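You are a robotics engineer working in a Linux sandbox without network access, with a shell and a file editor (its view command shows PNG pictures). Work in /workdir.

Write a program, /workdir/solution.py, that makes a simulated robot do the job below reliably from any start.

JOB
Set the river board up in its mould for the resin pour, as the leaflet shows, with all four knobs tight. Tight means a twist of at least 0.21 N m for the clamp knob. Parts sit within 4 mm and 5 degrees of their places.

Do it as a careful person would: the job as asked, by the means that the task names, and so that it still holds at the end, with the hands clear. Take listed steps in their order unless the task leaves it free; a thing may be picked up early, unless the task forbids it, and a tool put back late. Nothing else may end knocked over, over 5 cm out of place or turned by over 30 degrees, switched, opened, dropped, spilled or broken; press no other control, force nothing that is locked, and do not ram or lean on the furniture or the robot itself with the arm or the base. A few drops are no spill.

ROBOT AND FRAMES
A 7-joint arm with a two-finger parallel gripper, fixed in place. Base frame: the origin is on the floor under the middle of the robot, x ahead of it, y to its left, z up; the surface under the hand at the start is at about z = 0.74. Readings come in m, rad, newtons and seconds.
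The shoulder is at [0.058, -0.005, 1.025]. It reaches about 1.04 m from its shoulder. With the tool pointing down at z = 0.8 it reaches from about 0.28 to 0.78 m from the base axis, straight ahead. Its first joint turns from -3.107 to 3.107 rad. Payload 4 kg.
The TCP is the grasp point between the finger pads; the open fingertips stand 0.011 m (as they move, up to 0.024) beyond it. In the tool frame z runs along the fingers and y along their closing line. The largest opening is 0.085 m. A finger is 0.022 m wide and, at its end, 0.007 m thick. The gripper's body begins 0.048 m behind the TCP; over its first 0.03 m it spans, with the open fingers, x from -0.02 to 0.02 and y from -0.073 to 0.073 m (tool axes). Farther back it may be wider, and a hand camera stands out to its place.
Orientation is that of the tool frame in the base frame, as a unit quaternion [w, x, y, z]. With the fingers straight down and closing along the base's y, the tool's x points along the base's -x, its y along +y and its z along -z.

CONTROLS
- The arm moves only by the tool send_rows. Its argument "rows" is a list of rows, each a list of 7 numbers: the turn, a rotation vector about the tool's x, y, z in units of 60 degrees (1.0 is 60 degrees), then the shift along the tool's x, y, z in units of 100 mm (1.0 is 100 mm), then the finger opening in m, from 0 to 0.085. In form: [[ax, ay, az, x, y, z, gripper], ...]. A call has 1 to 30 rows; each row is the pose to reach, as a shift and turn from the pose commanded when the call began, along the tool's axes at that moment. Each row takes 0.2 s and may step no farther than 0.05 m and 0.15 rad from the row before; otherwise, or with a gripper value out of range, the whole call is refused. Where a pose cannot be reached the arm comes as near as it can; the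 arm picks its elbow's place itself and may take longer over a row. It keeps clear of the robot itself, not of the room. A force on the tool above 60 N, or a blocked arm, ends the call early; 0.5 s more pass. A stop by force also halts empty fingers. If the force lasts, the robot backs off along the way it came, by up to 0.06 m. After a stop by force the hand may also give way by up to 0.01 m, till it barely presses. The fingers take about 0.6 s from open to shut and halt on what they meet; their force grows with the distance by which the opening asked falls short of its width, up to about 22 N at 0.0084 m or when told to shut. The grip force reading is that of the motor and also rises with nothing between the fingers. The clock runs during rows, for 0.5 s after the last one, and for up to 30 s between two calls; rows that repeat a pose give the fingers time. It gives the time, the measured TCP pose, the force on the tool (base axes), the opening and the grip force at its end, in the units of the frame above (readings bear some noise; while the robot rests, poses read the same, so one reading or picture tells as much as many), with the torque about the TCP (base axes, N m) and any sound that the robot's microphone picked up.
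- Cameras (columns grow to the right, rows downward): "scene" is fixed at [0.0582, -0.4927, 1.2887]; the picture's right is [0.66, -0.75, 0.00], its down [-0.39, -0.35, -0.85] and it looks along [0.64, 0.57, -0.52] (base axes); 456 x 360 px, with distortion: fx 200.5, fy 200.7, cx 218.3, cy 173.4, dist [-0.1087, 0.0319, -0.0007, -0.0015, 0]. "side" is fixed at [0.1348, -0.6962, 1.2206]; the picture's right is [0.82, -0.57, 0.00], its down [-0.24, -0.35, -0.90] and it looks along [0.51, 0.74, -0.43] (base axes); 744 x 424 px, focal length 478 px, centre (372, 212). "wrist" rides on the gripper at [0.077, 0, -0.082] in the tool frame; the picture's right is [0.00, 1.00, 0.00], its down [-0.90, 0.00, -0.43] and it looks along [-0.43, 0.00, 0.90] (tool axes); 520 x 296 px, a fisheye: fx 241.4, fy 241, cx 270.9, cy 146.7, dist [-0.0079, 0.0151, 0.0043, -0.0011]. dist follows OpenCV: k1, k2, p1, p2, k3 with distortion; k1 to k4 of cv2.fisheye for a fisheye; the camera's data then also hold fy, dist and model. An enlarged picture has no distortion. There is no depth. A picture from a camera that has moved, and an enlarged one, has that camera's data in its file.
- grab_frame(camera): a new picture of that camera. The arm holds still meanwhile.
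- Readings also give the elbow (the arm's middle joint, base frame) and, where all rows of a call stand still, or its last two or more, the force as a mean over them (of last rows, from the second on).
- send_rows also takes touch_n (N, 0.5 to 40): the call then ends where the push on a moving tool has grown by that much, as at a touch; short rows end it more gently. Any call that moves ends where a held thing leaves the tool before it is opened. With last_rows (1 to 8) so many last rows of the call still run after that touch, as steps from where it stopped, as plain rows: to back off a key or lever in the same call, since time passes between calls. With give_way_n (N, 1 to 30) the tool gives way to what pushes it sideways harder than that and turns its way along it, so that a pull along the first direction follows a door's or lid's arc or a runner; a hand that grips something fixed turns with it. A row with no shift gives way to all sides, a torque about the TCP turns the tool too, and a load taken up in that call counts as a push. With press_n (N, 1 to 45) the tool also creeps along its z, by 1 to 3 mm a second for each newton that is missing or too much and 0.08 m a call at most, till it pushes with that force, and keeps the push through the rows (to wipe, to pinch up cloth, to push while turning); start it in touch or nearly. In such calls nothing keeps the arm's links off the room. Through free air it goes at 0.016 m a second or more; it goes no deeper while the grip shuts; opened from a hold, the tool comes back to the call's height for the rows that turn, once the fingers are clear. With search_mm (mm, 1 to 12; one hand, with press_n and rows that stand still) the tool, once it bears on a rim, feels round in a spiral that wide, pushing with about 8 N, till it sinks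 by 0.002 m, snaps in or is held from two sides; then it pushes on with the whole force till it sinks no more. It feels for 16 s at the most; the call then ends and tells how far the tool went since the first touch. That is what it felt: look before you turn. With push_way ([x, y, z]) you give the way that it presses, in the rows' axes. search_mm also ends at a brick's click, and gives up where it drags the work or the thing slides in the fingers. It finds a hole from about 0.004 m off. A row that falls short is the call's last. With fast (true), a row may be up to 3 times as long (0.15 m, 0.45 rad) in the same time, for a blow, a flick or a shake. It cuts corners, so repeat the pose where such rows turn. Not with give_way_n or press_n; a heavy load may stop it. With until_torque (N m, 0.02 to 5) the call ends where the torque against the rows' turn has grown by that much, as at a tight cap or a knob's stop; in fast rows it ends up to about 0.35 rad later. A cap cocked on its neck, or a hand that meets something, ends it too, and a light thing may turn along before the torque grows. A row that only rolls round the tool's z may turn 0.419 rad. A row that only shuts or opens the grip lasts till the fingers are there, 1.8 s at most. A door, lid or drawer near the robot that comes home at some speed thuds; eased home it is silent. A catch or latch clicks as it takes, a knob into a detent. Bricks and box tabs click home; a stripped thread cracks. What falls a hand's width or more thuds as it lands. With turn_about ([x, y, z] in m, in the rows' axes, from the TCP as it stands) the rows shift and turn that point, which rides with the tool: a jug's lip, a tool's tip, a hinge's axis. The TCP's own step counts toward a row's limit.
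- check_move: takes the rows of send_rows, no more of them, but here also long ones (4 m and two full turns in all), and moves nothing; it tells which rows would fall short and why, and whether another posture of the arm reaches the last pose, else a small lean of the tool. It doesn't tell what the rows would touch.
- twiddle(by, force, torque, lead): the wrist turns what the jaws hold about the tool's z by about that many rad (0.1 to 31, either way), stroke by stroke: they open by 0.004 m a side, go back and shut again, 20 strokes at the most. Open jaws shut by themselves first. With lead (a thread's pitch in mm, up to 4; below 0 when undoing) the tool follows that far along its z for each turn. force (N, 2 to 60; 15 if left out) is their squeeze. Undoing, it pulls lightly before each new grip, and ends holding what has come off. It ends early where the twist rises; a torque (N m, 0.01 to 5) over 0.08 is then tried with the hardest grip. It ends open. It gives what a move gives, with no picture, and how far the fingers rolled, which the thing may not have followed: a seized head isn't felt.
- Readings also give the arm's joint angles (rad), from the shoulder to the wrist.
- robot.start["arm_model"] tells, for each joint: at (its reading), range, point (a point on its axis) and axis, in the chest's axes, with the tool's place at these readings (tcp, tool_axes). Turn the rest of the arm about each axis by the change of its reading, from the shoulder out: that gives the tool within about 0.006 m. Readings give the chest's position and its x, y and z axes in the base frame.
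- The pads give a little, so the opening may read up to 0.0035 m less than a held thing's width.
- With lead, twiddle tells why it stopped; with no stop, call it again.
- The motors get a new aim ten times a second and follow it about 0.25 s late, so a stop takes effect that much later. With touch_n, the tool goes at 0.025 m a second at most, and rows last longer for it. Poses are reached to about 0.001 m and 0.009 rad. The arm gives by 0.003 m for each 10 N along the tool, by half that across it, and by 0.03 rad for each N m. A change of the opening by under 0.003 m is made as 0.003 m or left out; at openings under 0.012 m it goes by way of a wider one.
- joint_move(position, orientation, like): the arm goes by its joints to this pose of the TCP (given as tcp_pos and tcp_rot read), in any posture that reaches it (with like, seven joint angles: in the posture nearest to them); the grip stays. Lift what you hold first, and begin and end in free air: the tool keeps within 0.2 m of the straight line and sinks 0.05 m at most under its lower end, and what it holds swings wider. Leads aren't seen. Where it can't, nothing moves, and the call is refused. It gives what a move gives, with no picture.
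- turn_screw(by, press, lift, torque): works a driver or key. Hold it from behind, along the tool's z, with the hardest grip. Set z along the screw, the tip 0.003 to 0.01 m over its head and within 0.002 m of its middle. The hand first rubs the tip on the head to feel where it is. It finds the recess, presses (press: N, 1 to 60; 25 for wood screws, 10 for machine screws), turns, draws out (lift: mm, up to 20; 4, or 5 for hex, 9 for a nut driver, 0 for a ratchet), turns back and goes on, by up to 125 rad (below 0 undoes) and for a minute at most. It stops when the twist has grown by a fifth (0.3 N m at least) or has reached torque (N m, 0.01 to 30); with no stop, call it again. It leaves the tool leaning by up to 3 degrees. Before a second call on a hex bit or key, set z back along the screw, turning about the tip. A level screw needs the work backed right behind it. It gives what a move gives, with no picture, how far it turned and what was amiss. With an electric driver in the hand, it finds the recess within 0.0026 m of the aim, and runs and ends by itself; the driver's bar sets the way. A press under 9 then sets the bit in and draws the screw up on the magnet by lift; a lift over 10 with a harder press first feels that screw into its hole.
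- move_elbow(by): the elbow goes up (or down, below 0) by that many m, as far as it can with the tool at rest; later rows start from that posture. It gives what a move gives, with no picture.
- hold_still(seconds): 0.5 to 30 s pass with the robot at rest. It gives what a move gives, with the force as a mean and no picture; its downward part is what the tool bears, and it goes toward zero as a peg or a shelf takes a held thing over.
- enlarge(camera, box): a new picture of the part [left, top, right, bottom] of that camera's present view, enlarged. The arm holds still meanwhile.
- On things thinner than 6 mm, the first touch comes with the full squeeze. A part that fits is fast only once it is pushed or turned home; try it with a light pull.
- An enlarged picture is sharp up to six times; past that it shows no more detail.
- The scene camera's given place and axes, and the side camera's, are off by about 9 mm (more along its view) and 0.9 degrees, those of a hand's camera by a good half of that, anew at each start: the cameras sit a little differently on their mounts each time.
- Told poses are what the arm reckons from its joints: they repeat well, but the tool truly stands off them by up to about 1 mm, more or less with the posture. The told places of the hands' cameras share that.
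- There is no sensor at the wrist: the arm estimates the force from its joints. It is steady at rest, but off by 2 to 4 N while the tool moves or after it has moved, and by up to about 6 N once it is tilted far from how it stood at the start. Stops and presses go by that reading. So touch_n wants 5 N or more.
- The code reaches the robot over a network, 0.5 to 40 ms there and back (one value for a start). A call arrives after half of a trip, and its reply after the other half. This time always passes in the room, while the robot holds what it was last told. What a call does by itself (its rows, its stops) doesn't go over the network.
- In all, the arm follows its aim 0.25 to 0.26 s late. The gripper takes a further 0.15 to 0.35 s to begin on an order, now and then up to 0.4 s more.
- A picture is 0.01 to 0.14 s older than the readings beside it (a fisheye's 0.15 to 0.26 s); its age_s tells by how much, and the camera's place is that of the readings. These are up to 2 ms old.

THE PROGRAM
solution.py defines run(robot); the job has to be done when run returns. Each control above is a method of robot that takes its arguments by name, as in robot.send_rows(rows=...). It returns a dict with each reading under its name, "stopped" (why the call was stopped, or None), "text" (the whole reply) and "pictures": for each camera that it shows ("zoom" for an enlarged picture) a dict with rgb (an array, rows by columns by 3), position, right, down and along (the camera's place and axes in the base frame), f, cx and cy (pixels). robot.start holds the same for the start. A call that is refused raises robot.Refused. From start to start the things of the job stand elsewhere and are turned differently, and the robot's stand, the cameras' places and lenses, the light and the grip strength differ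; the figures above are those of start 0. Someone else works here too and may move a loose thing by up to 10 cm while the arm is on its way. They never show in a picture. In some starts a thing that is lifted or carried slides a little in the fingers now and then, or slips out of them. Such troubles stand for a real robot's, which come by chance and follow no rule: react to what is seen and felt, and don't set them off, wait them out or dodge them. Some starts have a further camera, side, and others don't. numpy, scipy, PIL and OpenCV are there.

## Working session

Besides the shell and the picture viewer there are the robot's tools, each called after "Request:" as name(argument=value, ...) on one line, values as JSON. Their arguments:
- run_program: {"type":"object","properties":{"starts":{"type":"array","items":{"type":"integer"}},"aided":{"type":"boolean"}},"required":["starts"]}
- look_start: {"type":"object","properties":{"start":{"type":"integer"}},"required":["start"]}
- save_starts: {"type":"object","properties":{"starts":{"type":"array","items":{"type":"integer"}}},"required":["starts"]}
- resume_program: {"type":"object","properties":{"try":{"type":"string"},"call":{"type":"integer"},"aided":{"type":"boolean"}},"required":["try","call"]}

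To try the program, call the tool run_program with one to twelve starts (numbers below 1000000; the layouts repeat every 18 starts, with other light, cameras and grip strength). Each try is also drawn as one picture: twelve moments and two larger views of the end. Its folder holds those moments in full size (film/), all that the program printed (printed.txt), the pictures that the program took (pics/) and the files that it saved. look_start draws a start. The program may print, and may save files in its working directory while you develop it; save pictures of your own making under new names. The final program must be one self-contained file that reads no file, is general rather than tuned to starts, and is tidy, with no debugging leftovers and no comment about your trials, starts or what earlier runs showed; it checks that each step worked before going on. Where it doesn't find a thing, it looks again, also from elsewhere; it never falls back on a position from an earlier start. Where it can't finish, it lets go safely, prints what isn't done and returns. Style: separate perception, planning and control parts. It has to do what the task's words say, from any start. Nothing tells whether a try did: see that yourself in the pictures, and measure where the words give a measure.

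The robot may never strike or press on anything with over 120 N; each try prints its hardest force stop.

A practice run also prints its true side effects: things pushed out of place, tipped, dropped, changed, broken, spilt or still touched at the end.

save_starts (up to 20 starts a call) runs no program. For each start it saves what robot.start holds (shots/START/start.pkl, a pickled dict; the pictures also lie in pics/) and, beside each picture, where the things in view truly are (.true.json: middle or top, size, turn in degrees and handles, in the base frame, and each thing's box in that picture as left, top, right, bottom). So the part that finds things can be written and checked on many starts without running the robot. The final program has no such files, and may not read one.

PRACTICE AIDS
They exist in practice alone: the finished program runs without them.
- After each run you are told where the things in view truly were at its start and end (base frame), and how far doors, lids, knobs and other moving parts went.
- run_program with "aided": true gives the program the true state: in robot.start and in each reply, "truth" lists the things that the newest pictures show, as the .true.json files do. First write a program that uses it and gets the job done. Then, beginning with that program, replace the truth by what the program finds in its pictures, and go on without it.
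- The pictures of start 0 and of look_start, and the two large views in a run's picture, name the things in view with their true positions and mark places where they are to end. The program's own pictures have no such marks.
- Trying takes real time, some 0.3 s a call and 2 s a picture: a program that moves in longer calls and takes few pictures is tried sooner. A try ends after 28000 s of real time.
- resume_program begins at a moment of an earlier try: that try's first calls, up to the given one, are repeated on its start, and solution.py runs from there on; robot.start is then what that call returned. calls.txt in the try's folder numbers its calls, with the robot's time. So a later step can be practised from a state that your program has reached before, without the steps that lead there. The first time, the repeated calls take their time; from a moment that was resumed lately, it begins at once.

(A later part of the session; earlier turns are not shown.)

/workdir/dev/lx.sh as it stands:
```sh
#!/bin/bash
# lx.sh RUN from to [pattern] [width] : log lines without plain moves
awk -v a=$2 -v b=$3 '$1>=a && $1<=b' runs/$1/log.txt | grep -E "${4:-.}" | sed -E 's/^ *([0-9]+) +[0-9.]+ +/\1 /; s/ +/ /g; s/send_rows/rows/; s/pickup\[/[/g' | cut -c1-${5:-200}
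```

```bash
cd /workdir && bash dev/lx.sh 040_start7036 154 330 2>&1 | cut -c1-170 | head -150
```

```text
154 < find_at slot short wall[-131. 0.] -> short wall(581.3 362.0 780.3 | 0.1 0.0 0.0)q0.79
154 > fill [slot pale slab[ 0. 47.]] 
154 > inspect [pale slab(549.9 462.3 758.3 | 0.1 -0.0 -0.0)q0.63 0] 
155 . rows 9 (479.8 451.7 958.3 | 43.5 -12.0 179.7) w22.0 F [ 0.7 1.1 -2.1] q [ 0.1 1.2 1. -0. ] 
158 . rows 2 (534.6 393.1 958.5 | 43.4 -12.0 -180.0) w22.0 F [-0.8 -0.2 -2. ] q [0.1 1.2 1. 0.1] 
160 review [v157 v160] pale slab(549.6 462.2 758.5 | -0.0 -0.0 -0.0)q0.74 gone [] 0.5s
160 < transfer pale slab(549.6 462.2 758.5 | -0.0 -0.0 -0.0)q0.74 -> transfer[[(24.0 1.7 17.2 | 0.0 0.0 180.0) w41.3 b15 o63.3 c1.07] goal(608.9 231.0 769.6 | -90.3 0.0 0
160 > pick [pale slab(549.6 462.2 758.5 | -0.0 -0.0 -0.0)q0.74 [(24.0 1.7 17.2 | 0.0 0.0 180.0) w41.3 b15 o63.3 c1.07] [v157 v160]] 
161 . rows 1 (534.5 393.2 958.5 | 43.5 -12.0 179.9) w63.3 F [-0.8 -0.2 -1.8] q [0.1 1.2 1. 0.1] 
162 . rows 9 (573.1 464.4 825.8 | 0.2 0.1 179.9) w63.3 F [ 0.8 -0.4 -0.8] q [ 0.2 0.6 1.4 -0.7] 
165 . rows 2 (573.4 464.5 798.7 | 0.3 0.1 -180.0) w63.3 F [ 2.7 -0.1 -1.1] q [ 0.2 0.7 1.3 -0.6] 
166 . rows 6 {'touch_n': 8} (573.5 464.5 776.0 | 0.3 0.1 -180.0) w63.3 F [ 1.3 -0.2 0.5] q [ 0.2 0.7 1.3 -0.6] 
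167 . rows 1 (573.5 464.5 776.1 | 0.0 0.0 180.0) w43.5 F [1. 0.3 0.6] q [ 0.2 0.7 1.3 -0.7] 
168 . rows 5 (573.7 464.7 827.8 | 0.0 -0.2 180.0) w43.5 F [ 1.8 -1.5 -2.3] q [ 0.2 0.6 1.4 -0.7] 
168 > insert [slot pale slab[ 0. 47.] transfer[[(24.0 1.7 17.2 | 0.0 0.0 180.0) w41.3 b15 o63.3 c1.07] goal(608.9 231.0 769.6 | -90.3 0.0 0.0) o47.3 c1.99]] 
169 . rows 20 (592.2 249.5 901.6 | -74.9 -0.2 -179.9) w43.5 F [ 2.7 2.2 -3. ] q [ 0.5 1.2 1.2 -1.5] 
170 . rows 4 (580.7 207.5 883.0 | -90.2 -0.1 -179.9) w43.5 F [ 1.8 2.3 -3.4] q [ 0.6 1.3 1.2 -1.6] 
172 < in_hand -> pale slab(-24.1 1.0 17.1 | 0.2 0.0 180.0)q0.07 2.2s
172 moved 0.0 0.0 0.0 0.0 0.0 0.0 0.00
172 guides [0.69 0.46 0.59]
173 . rows 1 (610.1 207.7 870.3 | -90.6 0.2 180.0) w43.5 F [ 1.5 0.2 -0.5] q [ 0.6 1.2 1.2 -1.6] 
173 > lower [(609.9 207.5 787.2 | -90.5 0.0 -180.0) 0.0400] 
174 . rows 3 (609.9 208.0 831.1 | -90.6 0.2 -179.9) w43.5 F [ 2.5 1.8 -2.4] q [ 0.5 1.3 1.1 -1.6] 
175 . rows 16 {'touch_n': 10} (610.0 207.8 798.5 | -90.5 0.6 -179.9) w43.5 F [1.2 1.2 1.7] q [ 0.5 1.3 1. -1.6] stopped in row 12: TOUCH 
175 < lower -> 0.0113 
175 > work_in [(608.4 231.3 769.6 | -90.5 0.0 0.0) 10] 
176 . rows 2 {'press_n': 10, 'search_mm': 3} (610.3 204.5 798.1 | -89.7 0.4 -179.8) w43.5 F [ 1.2 -0.1 7. ] q [ 0.5 1.3 1. -1.6] clock: 332.4 | tcp_pos: [0.6103, 0.2045, 
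177 . joint_move 0 (609.9 204.5 798.2 | -89.6 0.4 -179.8) w43.5 F [0.6 1.7 0.4] q [ 0.5 1.3 1. -1.6] 
179 < in_hand -> pale slab(-23.5 1.5 18.2 | 0.2 0.0 -180.0)q0.08 2.2s
179 moved 0.0 0.0 0.0 0.0 0.0 0.0 0.00
179 < work_in -> 0.0121 2.3s
179 > straighten [] {'at_top': False}
180 . rows 1 {'touch_n': 12} (610.3 204.5 798.2 | -89.7 0.4 -179.8) w43.5 F [0.8 1.9 0.1] q [ 0.5 1.3 1. -1.6] 
180 > work_in [(608.4 231.3 769.6 | -90.5 0.0 0.0) 15] 
181 . rows 2 {'press_n': 15, 'search_mm': 3} (613.5 204.6 797.8 | -88.9 0.4 -179.6) w43.5 F [-0.2 3.3 6.4] q [ 0.5 1.3 1. -1.6] clock: 354.4 | tcp_pos: [0.6135, 0.2046, 0
182 . joint_move 0 (613.5 204.7 797.9 | -88.9 0.6 -179.6) w43.5 F [-0.2 1.5 -0.4] q [ 0.5 1.3 1. -1.6] 
184 < in_hand -> pale slab(-23.4 1.4 18.2 | -0.0 0.0 -180.0)q0.08 2.4s
184 moved 0.0 0.0 0.0 0.0 0.0 0.0 0.00
184 < work_in -> 0.0122 2.5s
184 > straighten [] {'at_top': True}
185 . rows 1 {'touch_n': 12} (613.4 205.6 799.3 | -88.9 0.2 179.9) w43.5 F [ 0.7 0.5 -1.6] q [ 0.5 1.3 1. -1.6] 
185 > pull [0.0712] 
186 . rows 18 {'touch_n': 7} (613.7 205.0 870.5 | -88.9 0.1 179.9) w43.5 F [ 3.6 -0.4 -2.4] q [ 0.5 1.2 1.2 -1.6] 
187 . rows 1 (579.5 207.8 882.7 | -90.6 -0.1 -179.8) w43.5 F [ 2. 0.5 -3.5] q [ 0.5 1.3 1.1 -1.7] 
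189 < in_hand -> pale slab(-23.6 2.2 18.4 | 0.3 0.0 -180.0)q0.09 2.3s
189 moved 0.0 0.0 0.0 0.0 0.0 0.0 0.00
189 guides [0.68 0.34 0.6 ]
190 . rows 1 (609.8 208.2 870.6 | -90.5 -0.1 -179.9) w43.5 F [ 1.2 0.7 -2.2] q [ 0.5 1.2 1.2 -1.7] 
190 > lower [(609.9 207.7 787.2 | -90.5 0.0 -180.0) 0.0400] 
191 . rows 3 (609.4 208.4 831.0 | -90.5 0.2 180.0) w43.5 F [ 1.7 0.4 -2.7] q [ 0.5 1.3 1.1 -1.6] 
192 . rows 16 {'touch_n': 10} (610.8 208.8 798.1 | -90.5 0.3 180.0) w43.5 F [ 1.2 0.1 -2.9] q [ 0.5 1.3 1. -1.6] stopped in row 12: TOUCH 
192 < lower -> 0.0109 
192 > work_in [(608.4 231.6 769.6 | -90.5 0.0 0.0) 10] 
193 . rows 2 {'press_n': 10, 'search_mm': 3} (613.1 208.1 797.9 | -90.1 0.4 -179.8) w43.5 F [1.8 0.7 5.8] q [ 0.5 1.3 1. -1.6] clock: 390.2 | tcp_pos: [0.6131, 0.2081, 0.
194 . joint_move 0 (612.8 208.7 798.1 | -90.1 0.4 -179.8) w43.5 F [ 2.3 -1.1 -0.1] q [ 0.5 1.3 1. -1.6] 
196 < in_hand -> pale slab(-23.6 1.6 17.9 | 0.1 -0.0 -180.0)q0.07 2.8s
196 moved 0.0 0.0 0.0 0.0 0.0 0.0 0.00
196 < work_in -> 0.0120 2.8s
196 > straighten [] {'at_top': False}
197 . rows 1 {'touch_n': 12} (612.8 208.7 798.1 | -90.1 0.4 -179.8) w43.5 F [ 2.4 -0.8 -0.8] q [ 0.5 1.3 1. -1.6] 
197 > work_in [(608.4 231.6 769.6 | -90.5 0.0 0.0) 15] 
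198 . rows 2 {'press_n': 15, 'search_mm': 3} (615.5 207.8 797.8 | -89.1 0.4 -179.6) w43.5 F [0.1 0. 7.1] q [ 0.5 1.3 1. -1.6] clock: 412.7 | tcp_pos: [0.6155, 0.2078, 0.7
199 . joint_move 0 (615.5 207.5 797.8 | -89.2 0.2 -179.6) w43.5 F [ 1.1 -2. -0.4] q [ 0.5 1.3 1. -1.6] 
201 < in_hand -> pale slab(-23.5 1.6 17.8 | 0.0 -0.0 -180.0)q0.07 2.3s
201 moved 0.0 0.0 0.0 0.0 0.0 0.0 0.00
201 < work_in -> 0.0120 2.4s
201 > straighten [] {'at_top': True}
202 . rows 1 {'touch_n': 12} (615.4 208.5 799.2 | -89.2 -0.1 179.9) w43.5 F [ 1.2 -1.3 -0.3] q [ 0.5 1.3 1. -1.6] 
202 > pull [0.0712] 
203 . rows 18 {'touch_n': 7} (615.9 208.0 870.3 | -89.1 0.0 -180.0) w43.5 F [ 2.5 1. -2.2] q [ 0.5 1.2 1.2 -1.6] 
204 . rows 1 (579.8 208.7 882.0 | -90.6 -0.0 179.8) w43.5 F [ 3.2 2.7 -1.7] q [ 0.5 1.3 1.1 -1.7] 
206 < in_hand -> pale slab(-23.9 2.2 18.0 | 0.1 0.0 -180.0)q0.08 2.8s
206 moved 0.0 0.0 0.0 0.0 0.0 0.0 0.00
206 guides [0.7 0.34 0.6 ]
207 . rows 1 (610.1 208.0 869.9 | -90.6 -0.0 179.8) w43.5 F [ 1.3 2.2 -1.8] q [ 0.5 1.2 1.2 -1.7] 
207 > lower [(610.0 207.4 787.2 | -90.5 0.0 -180.0) 0.0400] 
208 . rows 3 (609.8 207.8 830.5 | -90.6 -0.0 179.8) w43.5 F [ 2.1 3. -3.5] q [ 0.5 1.3 1.1 -1.7] 
209 . rows 16 {'touch_n': 10} (610.5 207.4 798.0 | -90.6 0.4 -179.8) w43.5 F [0.4 0.9 0.3] q [ 0.5 1.3 1. -1.6] stopped in row 12: TOUCH 
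209 < lower -> 0.0108 
209 > work_in [(608.5 231.2 769.6 | -90.5 0.0 0.0) 10] 
210 . rows 2 {'press_n': 10, 'search_mm': 3} (613.4 206.7 797.9 | -91.0 0.4 -179.6) w43.5 F [1. 2.1 5.6] q [ 0.5 1.3 1. -1.6] clock: 449.1 | tcp_pos: [0.6134, 0.2067, 0.7
211 . joint_move 0 (613.4 206.6 797.9 | -91.1 0.3 -179.7) w43.5 F [0.8 1.7 0.4] q [ 0.5 1.3 1. -1.6] 
213 < in_hand -> pale slab(-24.0 1.6 17.8 | 0.2 0.1 -180.0)q0.06 2.0s
213 moved 0.0 0.0 0.0 0.0 0.0 0.0 0.00
213 < work_in -> 0.0117 2.0s
213 > straighten [] {'at_top': False}
214 . rows 1 {'touch_n': 12} (613.6 207.2 798.0 | -90.9 0.3 180.0) w43.5 F [ 1.1 1.7 -0.3] q [ 0.5 1.3 1. -1.6] 
214 > work_in [(608.5 231.2 769.6 | -90.5 0.0 0.0) 15] 
215 . rows 2 {'press_n': 15, 'search_mm': 3} (615.5 200.0 797.3 | -90.8 0.4 -179.6) w43.5 F [2.7 0.4 5.9] q [ 0.5 1.3 1. -1.6] clock: 463.5 | tcp_pos: [0.6155, 0.2, 0.797
216 . joint_move 0 (615.4 200.1 797.3 | -90.6 0.3 -179.7) w43.5 F [2.3 0.3 0. ] q [ 0.5 1.3 1. -1.6] 
218 < in_hand -> pale slab(-23.9 1.6 18.0 | -0.1 0.1 180.0)q0.06 2.2s
218 moved 0.0 0.0 0.0 0.0 0.0 0.0 0.00
218 < work_in -> 0.0111 2.2s
218 > straighten [] {'at_top': True}
219 . rows 1 {'touch_n': 12} (615.1 200.1 798.7 | -90.8 -0.2 -179.8) w43.5 F [2.3 0.8 0. ] q [ 0.5 1.3 1. -1.6] 
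219 > pull [0.0717] 
220 . rows 18 {'touch_n': 7} (615.7 200.9 870.5 | -90.8 -0.1 -179.8) w43.5 F [ 1. 0.2 -0.4] q [ 0.5 1.2 1.2 -1.7] 
221 . rows 1 (579.1 207.8 881.7 | -90.5 0.3 180.0) w43.5 F [ 2.3 0.9 -1.8] q [ 0.5 1.3 1.1 -1.7] 
223 < in_hand -> pale slab(-23.8 2.0 18.1 | 0.2 0.0 180.0)q0.09 2.2s
223 moved 0.0 0.0 0.0 0.0 0.0 0.0 0.00
223 guides [0.66 0.37 0.55]
224 . rows 1 (609.8 207.7 869.9 | -90.4 0.2 180.0) w43.5 F [ 0.5 1.5 -1.6] q [ 0.5 1.2 1.2 -1.7] 
224 > lower [(610.0 207.3 787.1 | -90.5 0.0 -180.0) 0.0400] 
225 . rows 3 (610.0 207.9 830.9 | -90.4 0.2 180.0) w43.5 F [ 1.1 -0.2 -2. ] q [ 0.5 1.3 1.1 -1.7] 
226 . rows 16 {'touch_n': 10} (610.5 208.1 797.6 | -90.4 0.5 -179.7) w43.5 F [0.5 0.1 2. ] q [ 0.4 1.3 1. -1.6] stopped in row 12: TOUCH 
226 < lower -> 0.0105 
226 > work_in [(608.4 231.1 769.6 | -90.5 0.0 0.0) 10] 
227 . rows 2 {'press_n': 10, 'search_mm': 3} (613.4 208.1 797.6 | -90.3 0.4 -179.6) w43.5 F [0.5 1.1 4.6] q [ 0.4 1.3 1. -1.6] clock: 498.9 | tcp_pos: [0.6134, 0.2081, 0.
228 . joint_move 0 (613.3 208.2 797.7 | -90.4 0.4 -179.8) w43.5 F [ 0.5 -1. -1.8] q [ 0.4 1.3 1. -1.6] 
230 < in_hand -> pale slab(-23.9 1.7 17.7 | 0.2 0.0 -180.0)q0.06 1.9s
230 moved 0.0 0.0 0.0 0.0 0.0 0.0 0.00
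230 < work_in -> 0.0114 2.0s
230 > straighten [] {'at_top': False}
231 . rows 1 {'touch_n': 12} (613.6 208.9 797.6 | -90.3 0.4 -179.9) w43.5 F [ 1.2 0.6 -1.8] q [ 0.4 1.3 1. -1.6] 
231 > work_in [(608.4 231.1 769.6 | -90.5 0.0 0.0) 15] 
232 . rows 2 {'press_n': 15, 'search_mm': 3} (615.5 209.1 797.7 | -90.0 0.3 -179.7) w43.5 F [0.8 3.5 5.6] q [ 0.4 1.3 1. -1.6] clock: 520.7 | tcp_pos: [0.6155, 0.2091, 0.
233 . joint_move 0 (615.4 209.2 797.8 | -90.2 0.3 -179.7) w43.5 F [ 2.7 0.6 -1.2] q [ 0.4 1.3 1. -1.6] 
235 < in_hand -> pale slab(-23.8 1.7 17.5 | 0.1 -0.0 -180.0)q0.06 1.9s
235 moved 0.0 0.0 0.0 0.0 0.0 0.0 0.00
235 < work_in -> 0.0116 1.9s
235 > straighten [] {'at_top': True}
236 . rows 1 {'touch_n': 12} (615.5 210.0 798.7 | -90.0 0.0 179.8) w43.5 F [ 3. 1.6 -2.1] q [ 0.4 1.3 1. -1.7] 
236 > pull [0.0715] 
237 . rows 18 {'touch_n': 7} (615.6 209.5 869.9 | -90.2 -0.0 179.8) w43.5 F [ 1.1 -0.5 -2.3] q [ 0.5 1.2 1.2 -1.7] 
237 ! insert the pale slab didn't go in
237 ! fill the pale slab didn't go in
237 > recover [] 
237 > put_aside [] 
237 > set_down [(520.0 -320.0 750.0 | 0.0 0.0 0.0) 0.0535] 
238 . rows 15 (543.8 -318.2 797.6 | -0.2 0.2 180.0) w43.5 F [ 0.6 -2.2 -3.8] q [0. 1.3 0.9 0.6] 
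240 < in_hand -> pale slab(-23.9 1.7 17.5 | 1.0 0.0 -180.0)q0.08 2.5s
240 moved 0.0 0.0 0.0 0.0 0.0 0.0 0.00
240 > lower [(543.9 -318.2 767.6 | 0.0 0.0 180.0) 0.0040] 
241 . rows 3 (543.4 -317.6 775.2 | -0.1 -0.1 -179.9) w43.5 F [ 1.5 0.2 -2.7] q [0. 1.3 0.9 0.6] 
242 . rows 7 {'touch_n': 10} (544.0 -318.0 767.1 | -0.1 0.1 -179.9) w43.5 F [-0.2 0.5 -0.4] q [0. 1.3 0.9 0.6] stopped in row 7: TOUCH 
242 < lower -> -0.0005 
242 > release [0.0535] 
243 . rows 1 (544.0 -318.0 767.1 | -0.1 0.1 -179.9) w53.6 F [ 0.4 0.3 -0.8] q [0. 1.3 0.9 0.6] 
244 . rows 4 (543.7 -317.7 817.1 | -0.1 0.1 180.0) w53.6 F [ 1.3 0.1 -0.7] q [0. 1.3 1. 0.6] 
244 > look_at_mould [] 
245 . rows 17 (510.1 243.9 984.6 | 23.7 -12.1 179.9) w53.6 F [ 1.8 -1.4 -0.8] q [-0.1 1.6 0.9 -0.1] 
248 . rows 2 (542.0 171.0 984.2 | 23.7 -12.1 -179.8) w53.6 F [-0.5 0.7 0.4] q [-0.1 1.6 0.9 0.1] 
250 > fill [slot pale slab[ 0. 47.]] 
250 > inspect [pale slab(520.1 -319.7 749.6 | -0.1 0.1 0.1)q0.00 0] 
251 . rows 13 (495.2 -253.1 949.4 | -35.2 -11.8 179.9) w53.6 F [ 1.6 1.3 -3. ] q [0.3 1.7 0.8 0. ] 
254 . rows 2 (449.3 -317.8 949.2 | -35.1 -11.9 -180.0) w53.6 F [ 1.1 1.6 -1.1] q [0.3 1.7 0.8 0.2] 
256 < search pale slab -> [pale slab(459.8 -316.7 750.1 | -1.5 -0.0 0.0)q0.68] 
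256 review [v253 v256] pale slab(513.9 -318.2 749.9 | -1.4 -0.0 -0.0)q0.10 gone [pale slab(513.9 -318.2 749.9 | -1.4 -0.0 -0.0)q0.10] 2.2s
256 > inspect [pale slab(459.8 -316.7 750.1 | -1.5 -0.0 0.0)q0.68 0] 
257 . rows 2 (440.0 -248.5 950.1 | -38.9 -12.1 180.0) w53.6 F [ 3.2 0.2 -0.3] q [ 0.3 1.9 0.8 -0. ] 
```

```bash
cd /workdir && cat src/6_control.py
```

```text
# ======================================================================================
# Control
# ======================================================================================

FAR_BOX, NEAR_BOX, FINGER_BOX = [140, 0, 400, 190], [110, 0, 430, 230], [130, 60, 410, 296]
SURVEY = ((-35, 0.47, 10), (-42, 0.66, 18), (-12, 0.66, 18), (18, 0.66, 18), (48, 0.66, 18), (45, 0.47, 10),
          (5, 0.47, 10))             # the camera's bearing, its distance from the robot and the tool's lean
SURVEY_HEIGHT = 0.45
KNOB_GRIP = 0.0185                   # the TCP's height over the middle of a knob that is being turned
TIGHT_TWIST, FIRM_TWIST = 0.21, 0.3  # N m: what counts as tight, and what the knobs are turned to


class Setback(Exception):
    """A step didn't go as planned."""


def line(start, end, step=0.045):
    """The poses of a straight move, in rows of that length."""
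    distance, angle = apart(start, end)
    count = int(max(distance / step, angle / 0.12) - 1e-6) + 1
    return [blend(start, end, (i + 1) / count) for i in range(count)]


class Arm:
    """The robot's controls in terms of poses. aim is the pose that was last commanded."""

    def __init__(self, robot):
        self.robot, self.opening, self.offsets = robot, MAX_OPENING, []
        self.read(robot.start)
        self.aim = self.tool

    def read(self, reply):
        self.tool = pose(Rotation.from_quat(np.roll(reply["tcp_rot"], -1)).as_matrix(), reply["tcp_pos"])
        self.joints, self.width = np.array(reply["joint angles"]), reply["width"]
        self.stopped = reply.get("stopped") or ""
        return reply

    @property
    def is_flipped(self):
        """Whether the wrist has come to bend the other way than the planner reckons."""
        return self.joints[5] < 0

    def send(self, rows, **options):
        """Goes through poses that are a row apart. False if the arm was stopped or fell short."""
        for first in range(0, len(rows), 20):
            start, batch = self.aim, rows[first:first + 20]
            steps = [inverse(start) @ frame for frame in batch]
            numbers = [[*rotation_vector(step) / (60 * DEG), *step[:3, 3] * 10, self.opening] for step in steps]
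            self.read(self.robot.send_rows(rows=np.array(numbers).tolist(), **options))
            self.aim = batch[-1]
            off, turned = apart(self.aim, self.tool)
            if self.stopped or off > 4 * MM or turned > 0.03:
                self.aim = self.tool
                if turned < 0.02:
                    way = unit(batch[-1][:3, 3] - start[:3, 3])
                    near = start[:3, 3] + way * ((self.tool[:3, 3] - start[:3, 3]) @ way)
                    if np.linalg.norm(near - self.tool[:3, 3]) < 3 * MM:
                        self.aim = pose(batch[-1][:3, :3], near)
                return False
        return True

    def follow(self, path):
        """Goes along closely spaced poses in rows as long as are allowed."""
        rows = [self.aim]
        for frame, after in zip(path, path[1:] + [None]):
            if after is None or len(line(rows[-1], after)) > 1:
                rows += line(rows[-1], frame)
        return self.send(rows[1:])

    def go(self, end, step=0.045, **options):
        return self.send(line(self.aim, end, step), **options)

    def go_exactly(self, end):
        """Goes to a pose and takes out what it can of the error that the readings show."""
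        if self.send(line(self.aim, end, 0.02) + [end]):
            off = np.abs(end[:3, 3] - self.tool[:3, 3]).max()
            if off > 0.8 * MM or np.abs(rotation_vector(inverse(self.tool) @ end)).max() > 0.007:
                self.aim = blend(end, self.tool, 0.6)
                self.send([end] * 2)

    def jump(self, end, posture):
        """Goes to a pose by the joints, which also puts the arm in that posture, if the robot can do that."""
        orientation = np.roll(Rotation.from_matrix(end[:3, :3]).as_quat(), 1)
        with contextlib.suppress(self.robot.Refused):
            self.read(self.robot.joint_move(position=end[:3, 3].tolist(), orientation=orientation.tolist(),
                                            like=posture.tolist()))
            self.aim = end if apart(end, self.tool)[0] < 2 * MM else self.tool

    def raise_elbow(self):
        """The elbow drifts sideways from move to move; this brings it back up."""
        if abs(self.joints[2]) > 0.6:
            self.read(self.robot.move_elbow(by=0.2))

    def feel_in(self, force, reach):
        """Presses straight down and feels round for the way in."""
        self.send([self.aim] * 2, press_n=force, search_mm=reach, push_way=(-Z @ self.aim[:3, :3]).tolist())
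        self.aim = self.tool
        if not self.stopped:             # a search that runs out leaves the arm straining sideways
            self.jump(self.tool, self.joints)

    def grip(self, opening):
        self.opening = opening
        self.send([self.aim])

    def twiddle(self, angle, torque, lead=0):
        """Turns what is between the fingers clockwise, and leaves them open. True if it met that torque."""
        self.read(self.robot.twiddle(by=angle, force=22, torque=torque, **({"lead": lead} if lead else {})))
        self.aim, self.opening = self.tool, self.width
        return "torque asked" in self.stopped

    def picture(self, box):
        """A picture of the hand camera with the tool's pose. The camera's told pose gives that with
        less noise than the readings do, but for a fixed offset."""
        self.read(self.robot.hold_still(seconds=0.6))
        picture = self.robot.enlarge(camera="wrist", box=box)["pictures"]["zoom"]
        told = frame_of([picture[name] for name in ("right", "down", "along")], picture["position"])
        tool = told @ inverse(TOLD_MOUNT)
        self.offsets.append(carry(inverse(tool), self.tool[:3, 3]))
        return {**picture, "tool": tool @ shift(np.mean(self.offsets, 0))}


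class Worker:
    """Looks at things, takes them and sets them down. held is the thing in the hand, in the tool's frame."""

    def __init__(self, robot):
        self.arm, self.scene = Arm(robot), Scene()
        self.planner, self.sight = Planner(robot.start, self.scene), self.scene.sight
        self.gains, self.held = None, None

    # Moving about

    def bodies(self):
        return hand(max(self.arm.width, self.arm.opening)) + ([self.held] if self.held else [])

    def check_hold(self):
        if self.held and self.arm.width < 4 * MM:
            raise Setback(f"the {self.held.kind.name} slipped out of the fingers")

    def lift(self, height):
        self.arm.go(self.planner.arm.within_reach(shift(height * Z) @ self.arm.aim), touch_n=15)

    def unwind(self):
        """Lifts the hand high and brings the arm, which may have flipped its wrist, into the rest posture."""
        arm, kinematics = self.arm, self.planner.arm
        rest = kinematics.rest(arm.aim)
        self.lift(max((kinematics.stretch(rest) - kinematics.stretch(arm.aim))[2], 0.05))
        first, last = arm.joints, kinematics.solve(rest)[0]
        postures = np.linspace(first, last, int(np.abs(last - first)[:6].max() / 0.7) + 2)[1:]
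        frames = [kinematics.forward(joints)[0] for joints in postures]
        obstacles = self.planner.obstacles()
        if all(obstacles.clearance(self.bodies(), frame, 0.05) >= 0.05 for frame in frames):
            for frame, joints in zip(frames, postures):
                arm.jump(frame, joints)

    def travel(self, end):
        """Goes to a pose; failing that, it tries from higher up and then from the rest posture."""
        arm, planner, obstacles = self.arm, self.planner, self.planner.obstacles()
        if not self.held:
            arm.raise_elbow()
        for attempt in range(3):
            if attempt == 2 or arm.is_flipped:
                self.unwind()
            elif attempt:
                self.lift(0.05)
            trip = arm.aim, arm.joints[6], end, self.bodies(), obstacles
            path = planner.route(*trip) or planner.detour(*trip)
            arrived = path and arm.follow(path)
            self.check_hold()
            if arrived and (attempt or not arm.is_flipped):
                return
        raise Setback("the arm couldn't get there")

    # Looking

    def view(self, box=NEAR_BOX):
        return View(self.arm.picture(box), self.arm.width, self.gains)

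    def look_at(self, target, distance, sides=(0,), heading=0, slant=10):
        """Views of a place from above, shifted sideways by each of sides."""
        tools = self.planner.viewpoints(target, distance, sides, heading, slant, self.bodies())
        if tools is None:
            raise Setback("there is no way to look at that place")
        views = []
        for tool in tools:
            self.travel(tool)
            views.append(self.view(FAR_BOX))
        return views

    def survey(self, turn=0):
        """Views of the whole table, taken from a ring of places that is turned by that many degrees."""
        pictures = []
        for bearing, distance, lean in SURVEY:
            ahead = spin((bearing + turn) * DEG * Z, self.planner.arm.shoulder * (1, 1, 0))
            tool = (ahead @ shift((distance, 0, TABLE_HEIGHT + SURVEY_HEIGHT)) @ DOWN @ spin(lean * DEG * Y)
                    @ shift(-TOLD_MOUNT[:3, 3]))
            self.travel(tool)
            pictures.append(self.arm.picture(FAR_BOX))
        self.gains = white_balance(pictures)
        return [View(picture, self.arm.width, self.gains) for picture in pictures]

    def explore(self):
        """Finds the base, calibrates the camera on it, and finds everything else."""
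        scene = self.scene
        self.unwind()
        for turn in (0, 10, -10):
            views = self.survey(turn)
            scene.base, self.sight.mount = None, TOLD_MOUNT
            scene.search_fixtures(views)
            if scene.base:
                base_view, = self.look_at(scene.base.position, 0.33)
                ahead = unit(self.arm.aim[:3, 0] * (1, 1, 0))
                self.travel(shift(scene.base.position + 0.07 * ahead + 0.12 * Z) @ align(X, ahead) @ DOWN)
                scene.base = self.sight.calibrate(scene.base, base_view, self.view(FINGER_BOX))
                if scene.base.quality > DOUBTFUL:
                    break
        else:
            raise Setback("the mould's base wasn't found")
        if scene.base.pose[:2, 1].sum() < 0:
            scene.base.pose = scene.base.pose @ HALF_TURN["z"]
        scene.search_fixtures(views)
        return views

    def look_closely(self, thing, heading=0):
        distance, slant = 0.2 + 0.75 * thing.shape.radius, 36 if thing.is_on_end else 10
        return self.look_at(thing.position, distance, (-0.04, 0.04), heading, slant)

    def inspect(self, thing, heading=0):
        """Measures a loose part from close by, and its neighbours with it."""
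        views = self.look_closely(thing, heading)
        self.scene.review(views, thing)
        return views

    def look_at_mould(self, heading=0):
        return self.look_at(self.scene.base.position + 0.03 * Z, 0.29, (-0.04, 0.04), heading)

    # Handling

    def pick(self, thing, pickup, views):
        arm, back = self.arm, shift(-STANDOFF * Z)
        arm.grip(pickup.opening)
        self.travel(thing.pose @ pickup.tool @ back)
        view, others = self.view(), self.scene.things(thing)
        doubt = (1.5 * MM, 1.5 * MM, 0.7 * MM, 0.005, 0.005, 0.01)
        close = self.sight.refine(thing.kind, thing.pose, [view], others, doubt)
        if close.quality < PLAUSIBLE or apart(close.pose, thing.pose)[0] > 4 * MM:
            raise Setback(f"the {thing.kind.name} isn't where it was")
        thing.pose = self.sight.refine(thing.kind, close.pose, views + [view], others, doubt).pose
        tool = thing.pose @ pickup.tool
        arm.go(tool @ shift(-(pickup.grasp.bite + 0.008) * Z), 0.02)
        if not arm.go(tool, 0.004, touch_n=8) and apart(arm.tool, tool)[0] > 3 * MM:
            raise Setback(f"the fingers met something on their way to the {thing.kind.name}")
        arm.grip(0)
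        if abs(arm.width + 1.5 * MM - pickup.grasp.width) > 5 * MM:
            raise Setback(f"the fingers didn't close on the {thing.kind.name}")
        self.scene.loose.remove(thing)
        miss = inverse(arm.tool) @ tool          # the pads take out all of it but for what lies in their plane
        miss = spin(rotation_vector(miss) * Y, miss[:3, 3] * (1, 0, 1))
        self.held = Thing(thing.shape, miss @ inverse(pickup.grasp.tool), thing.kind)
        bottom = thing.bottom
        rise = max(self.planner.obstacles().top_near(thing, 4 * MM), self.sight.table + 0.035, bottom) + 0.025 - bottom
        if self.scene.is_over_mould(thing.pose):
            self.pull(rise)
        else:
            arm.go(self.planner.arm.within_reach(shift(rise * Z) @ arm.aim), 0.012)
        self.check_hold()

    def pull(self, height):
        """Draws the held part out of the mould. If it sticks, it is put back before the mould comes along."""
        start = self.arm.aim
        end = self.planner.arm.within_reach(shift(height * Z) @ start)
        if not any(self.arm.go(end, 4 * MM, touch_n=7) for _ in range(2)):
            self.check_hold()
            self.arm.go(start, 2 * MM, touch_n=15)
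            self.leave_jammed()

    def leave_jammed(self):
        """Lets go of a part that has jammed in its guides, and presses on its high end to free it."""
        arm, part = self.arm, self.release(min(self.arm.width + 8 * MM, MAX_OPENING))
        part.quality = PLAUSIBLE
        self.scene.loose.append(part)
        tool = max(self.planner.touches(part, self.planner.obstacles(part)),
                   key=lambda tool: round(tool[2, 3], 3), default=None)
        if tool is not None:
            arm.grip(0)
            self.travel(shift(0.03 * Z) @ tool)
            arm.go(shift(-HOVER * Z) @ tool, 3 * MM, touch_n=20)
            part.pose = levelled(part.pose)
            part.pose[2, 3] += carry(arm.tool, fingertip(0) * Z)[2] - part.top
            self.lift(STANDOFF)
        raise Setback(f"the {part.kind.name} jammed")

    def drag(self, thing, plan):
        """Slides a thing along with the shut fingers pressing on its top."""
        arm = self.arm
        arm.grip(0)
        self.travel(shift(STANDOFF * Z) @ plan.tool)
        arm.go(shift(8 * MM * Z) @ plan.tool, 0.02)
        arm.go(shift(-6 * MM * Z) @ plan.tool, 2 * MM, touch_n=6)
        arm.send([arm.aim] * 2 + line(arm.aim, shift(plan.stroke) @ arm.aim, 7 * MM), press_n=8)
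        thing.pose = shift((arm.tool - plan.tool)[:3, 3] * (1, 1, 0)) @ thing.pose
        arm.aim = arm.tool
        self.lift(STANDOFF)

    def measure_held(self, view, is_clear=False):
        held = self.sight.in_hand(self.held, view, is_clear)
        self.check_hold()
        self.held = held if held.quality > PLAUSIBLE else replace(self.held, quality=0)

    def tool_for(self, goal):
        """The tool's pose that brings the held thing to a goal, or to its like that needs the least turn."""
        kind, now = self.held.kind, self.arm.aim @ self.held.pose
        if kind.is_round and abs(goal[2, 2]) > 0.9:
            goal = pose(levelled(now)[:3, :3], goal[:3, 3])
        return goal @ inverse(self.held.pose)

    def lower(self, tool, entry):
        """Feels its way down to a pose, slowly where the part enters and where it lands.
        Returns how far above that pose it was stopped."""
        heights = [entry + 4 * MM, entry - 4 * MM, 3 * MM, -6 * MM] if entry > 8 * MM else [entry + 4 * MM, -6 * MM]
        marks = [shift(height * Z) @ tool for height in heights]
        self.arm.go_exactly(marks[0])
        self.check_hold()
        rows = [row for start, end, step in zip(marks, marks[1:], (2 * MM, 5 * MM, 2 * MM))
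                for row in line(start, end, step)]
        self.arm.send(rows, touch_n=10)
        self.check_hold()
        return self.arm.tool[2, 3] - tool[2, 3]

    def release(self, opening):
        """Lets go and backs off. Returns the thing as it was left."""
        thing, self.held = self.held.moved(self.arm.tool), None
        self.arm.grip(opening)
        self.arm.go(self.arm.aim @ shift(-STANDOFF * Z), 0.015)
        return thing

    def set_down(self, goal, opening):
        """Leaves the held thing at a free place."""
        self.travel(shift(0.03 * Z) @ goal @ inverse(self.held.pose))
        self.measure_held(self.view(), is_clear=True)
        self.lower(self.tool_for(goal), 4 * MM)
        thing = self.release(opening)
        self.scene.loose.append(thing)
        return thing

    def put_aside(self):
        """Sets the held thing down at a free place, the way up that it is."""
        thing = self.held.moved(self.arm.aim)
        spare = self.planner.spare_place(thing, inverse(self.held.pose), self.arm.width)
        if spare is None:
            raise Setback(f"there is no free place for the {thing.kind.name}")
        self.set_down(*spare)

    def let_go(self):
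        """Lowers the held thing onto whatever is under it and leaves it there."""
        bottom = self.held.moved(self.arm.aim).bottom
        self.arm.go(shift((self.sight.table - bottom - 5 * MM) * Z) @ self.arm.aim, 5 * MM, touch_n=8)
        self.scene.loose.append(self.release(min(self.arm.width + 0.01, MAX_OPENING)))

    def work_in(self, goal, force):
        """Feels the held part into its guides. Returns how far its high end then stands above its goal."""
        self.arm.feel_in(force, 3)
        self.measure_held(self.view())
        return self.held.moved(self.arm.tool).top - Body(self.held.shape, goal).top

    def straighten(self, at_top):
        """Levels the held part where it is: at the height of its middle, or else of its high end."""
        part = self.held.moved(self.arm.aim)
        level = Body(part.shape, levelled(part.pose))
        foot = part.position - part.shape.size[2] / 2 * part.pose[:3, 2] * np.sign(part.pose[2, 2])
        level.pose[:2, 3] = foot[:2]
        level.pose[2, 3] += at_top * (part.top - level.top)
        self.arm.go(level.pose @ inverse(self.held.pose), 2 * MM, touch_n=12)

    def seat(self, slot, goal):
        """Lowers the held part into its guides. True once it is down; otherwise it is left level, to be drawn out.
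        One that binds with both ends in would take its guides along if it were drawn out, so it has to go on."""
        down, entered = np.clip(slot.entry / 3, 2.5 * MM, 0.01), (slot.entry - 3 * MM) * (not slot.kind.is_round)
        if self.lower(self.tool_for(goal), slot.entry) < 2.5 * MM:
            return True
        proud = self.work_in(goal, 10)
        if down < proud < entered:
            self.straighten(at_top=False)
            proud = self.work_in(goal, 15)
            if down < proud < entered - 2 * MM and self.held.quality > GOOD:
                self.leave_jammed()
        if proud > down:
            self.straighten(at_top=True)
        return proud <= down

    def insert(self, slot, transfer):
        """Brings the held part into its slot, up to where its stroke begins."""
        arm, scene, planner = self.arm, self.scene, self.planner
        like, seen = inverse(scene.entry(slot)) @ transfer.goal, 0
        for _ in range(4):
            start = arm.aim
            self.travel(planner.lookout(slot, scene.entry(slot) @ like @ inverse(self.held.pose)))
            view = self.view()
            self.measure_held(view)
            before, seen = seen, scene.measure_guides(slot, [view], [self.held.moved(view.tool)])
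            if np.any(seen < before - 0.35):
                arm.go(start)
                self.let_go()
                raise Setback(f"the {slot.kind.name} has taken another part along")
            goal = scene.entry(slot) @ like
            if not planner.allows(self.tool_for(goal), arm.width):
                raise Setback(f"the {slot.kind.name} has shifted too far in the fingers")
            above = planner.arm.within_reach(shift(hover_height(slot) * Z) @ self.tool_for(goal))
            arm.go(above)
            if self.seat(slot, goal):
                return
            self.pull(above[2, 3] - arm.aim[2, 3])
        raise Setback(f"the {slot.kind.name} didn't go in")

    def push_home(self, slot, slab):
        """Pushes a slab against its wall with the shut fingers in its middle notch."""
        side = np.sign(slot.stroke[1])
        floor = (PALE_NOTCH_FLOORS if slab.kind is PALE_SLAB else DARK_NOTCH_FLOORS)[1]
        notch = levelled(slab.pose) @ shift((0, side * (SLAB_BACK - floor - 15) * MM, 3 * MM + fingertip(0)))
        tool = min((notch @ spin(yaw * DEG * Z) @ DOWN for yaw in (90, -90)),
                   key=lambda tool: abs(self.planner.arm.solve(tool)[0][6]))
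        self.arm.grip(0)
        self.travel(shift(0.04 * Z) @ tool)
        self.arm.go_exactly(shift(0.012 * Z) @ tool)
        if self.arm.go(tool, 2 * MM, touch_n=8):
            way = side * self.scene.base.pose[:3, 1]
            gap = (self.scene.goal(slot)[:3, 3] - slab.position) @ way
            self.arm.go(shift((gap + 6.5 * MM) * way) @ tool, 2 * MM, touch_n=8)
            self.arm.go(shift(-3 * MM * way) @ self.arm.aim)
        self.arm.go(shift(0.05 * Z) @ self.arm.aim)

    def screw_down(self, slot, knob):
        """Runs a knob that sits on its stud down the thread and tightens it. True if it then
        holds against the twist that counts as tight."""
        arm, kinematics, place = self.arm, self.planner.arm, self.scene.goal(slot)[:3, 3]
        lean = kinematics.lean_to_reach(shift(place + (KNOB_GRIP + THREAD_LENGTH * MM) * Z) @ DOWN)
        options = [shift(place) @ lean @ spin(yaw * DEG * Z, KNOB_GRIP * Z) @ DOWN for yaw in range(0, 360, 30)]
        seated = min(options, key=lambda tool: abs(kinematics.solve(tool)[0][6]))
        start = shift(np.clip(knob.position[2] - place[2], 0, THREAD_LENGTH * MM) * Z) @ seated
        arm.grip(knob.shape.size[0] + 0.012)
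        self.travel(kinematics.within_reach(shift(0.03 * Z) @ start))
        arm.go_exactly(start)
        for _ in range(6):
            turns = ((arm.tool[2, 3] - seated[2, 3]) / MM + 3) / THREAD_PITCH
            if turns < 0.2 or arm.twiddle(min(turns * 2 * np.pi, 31), FIRM_TWIST, THREAD_PITCH):
                break
        arm.twiddle(1.2, 1.3 * FIRM_TWIST)
        tight = arm.twiddle(1, 1.1 * TIGHT_TWIST)
        arm.go(kinematics.within_reach(shift(STANDOFF * Z) @ arm.aim), 0.015)
        return tight
```

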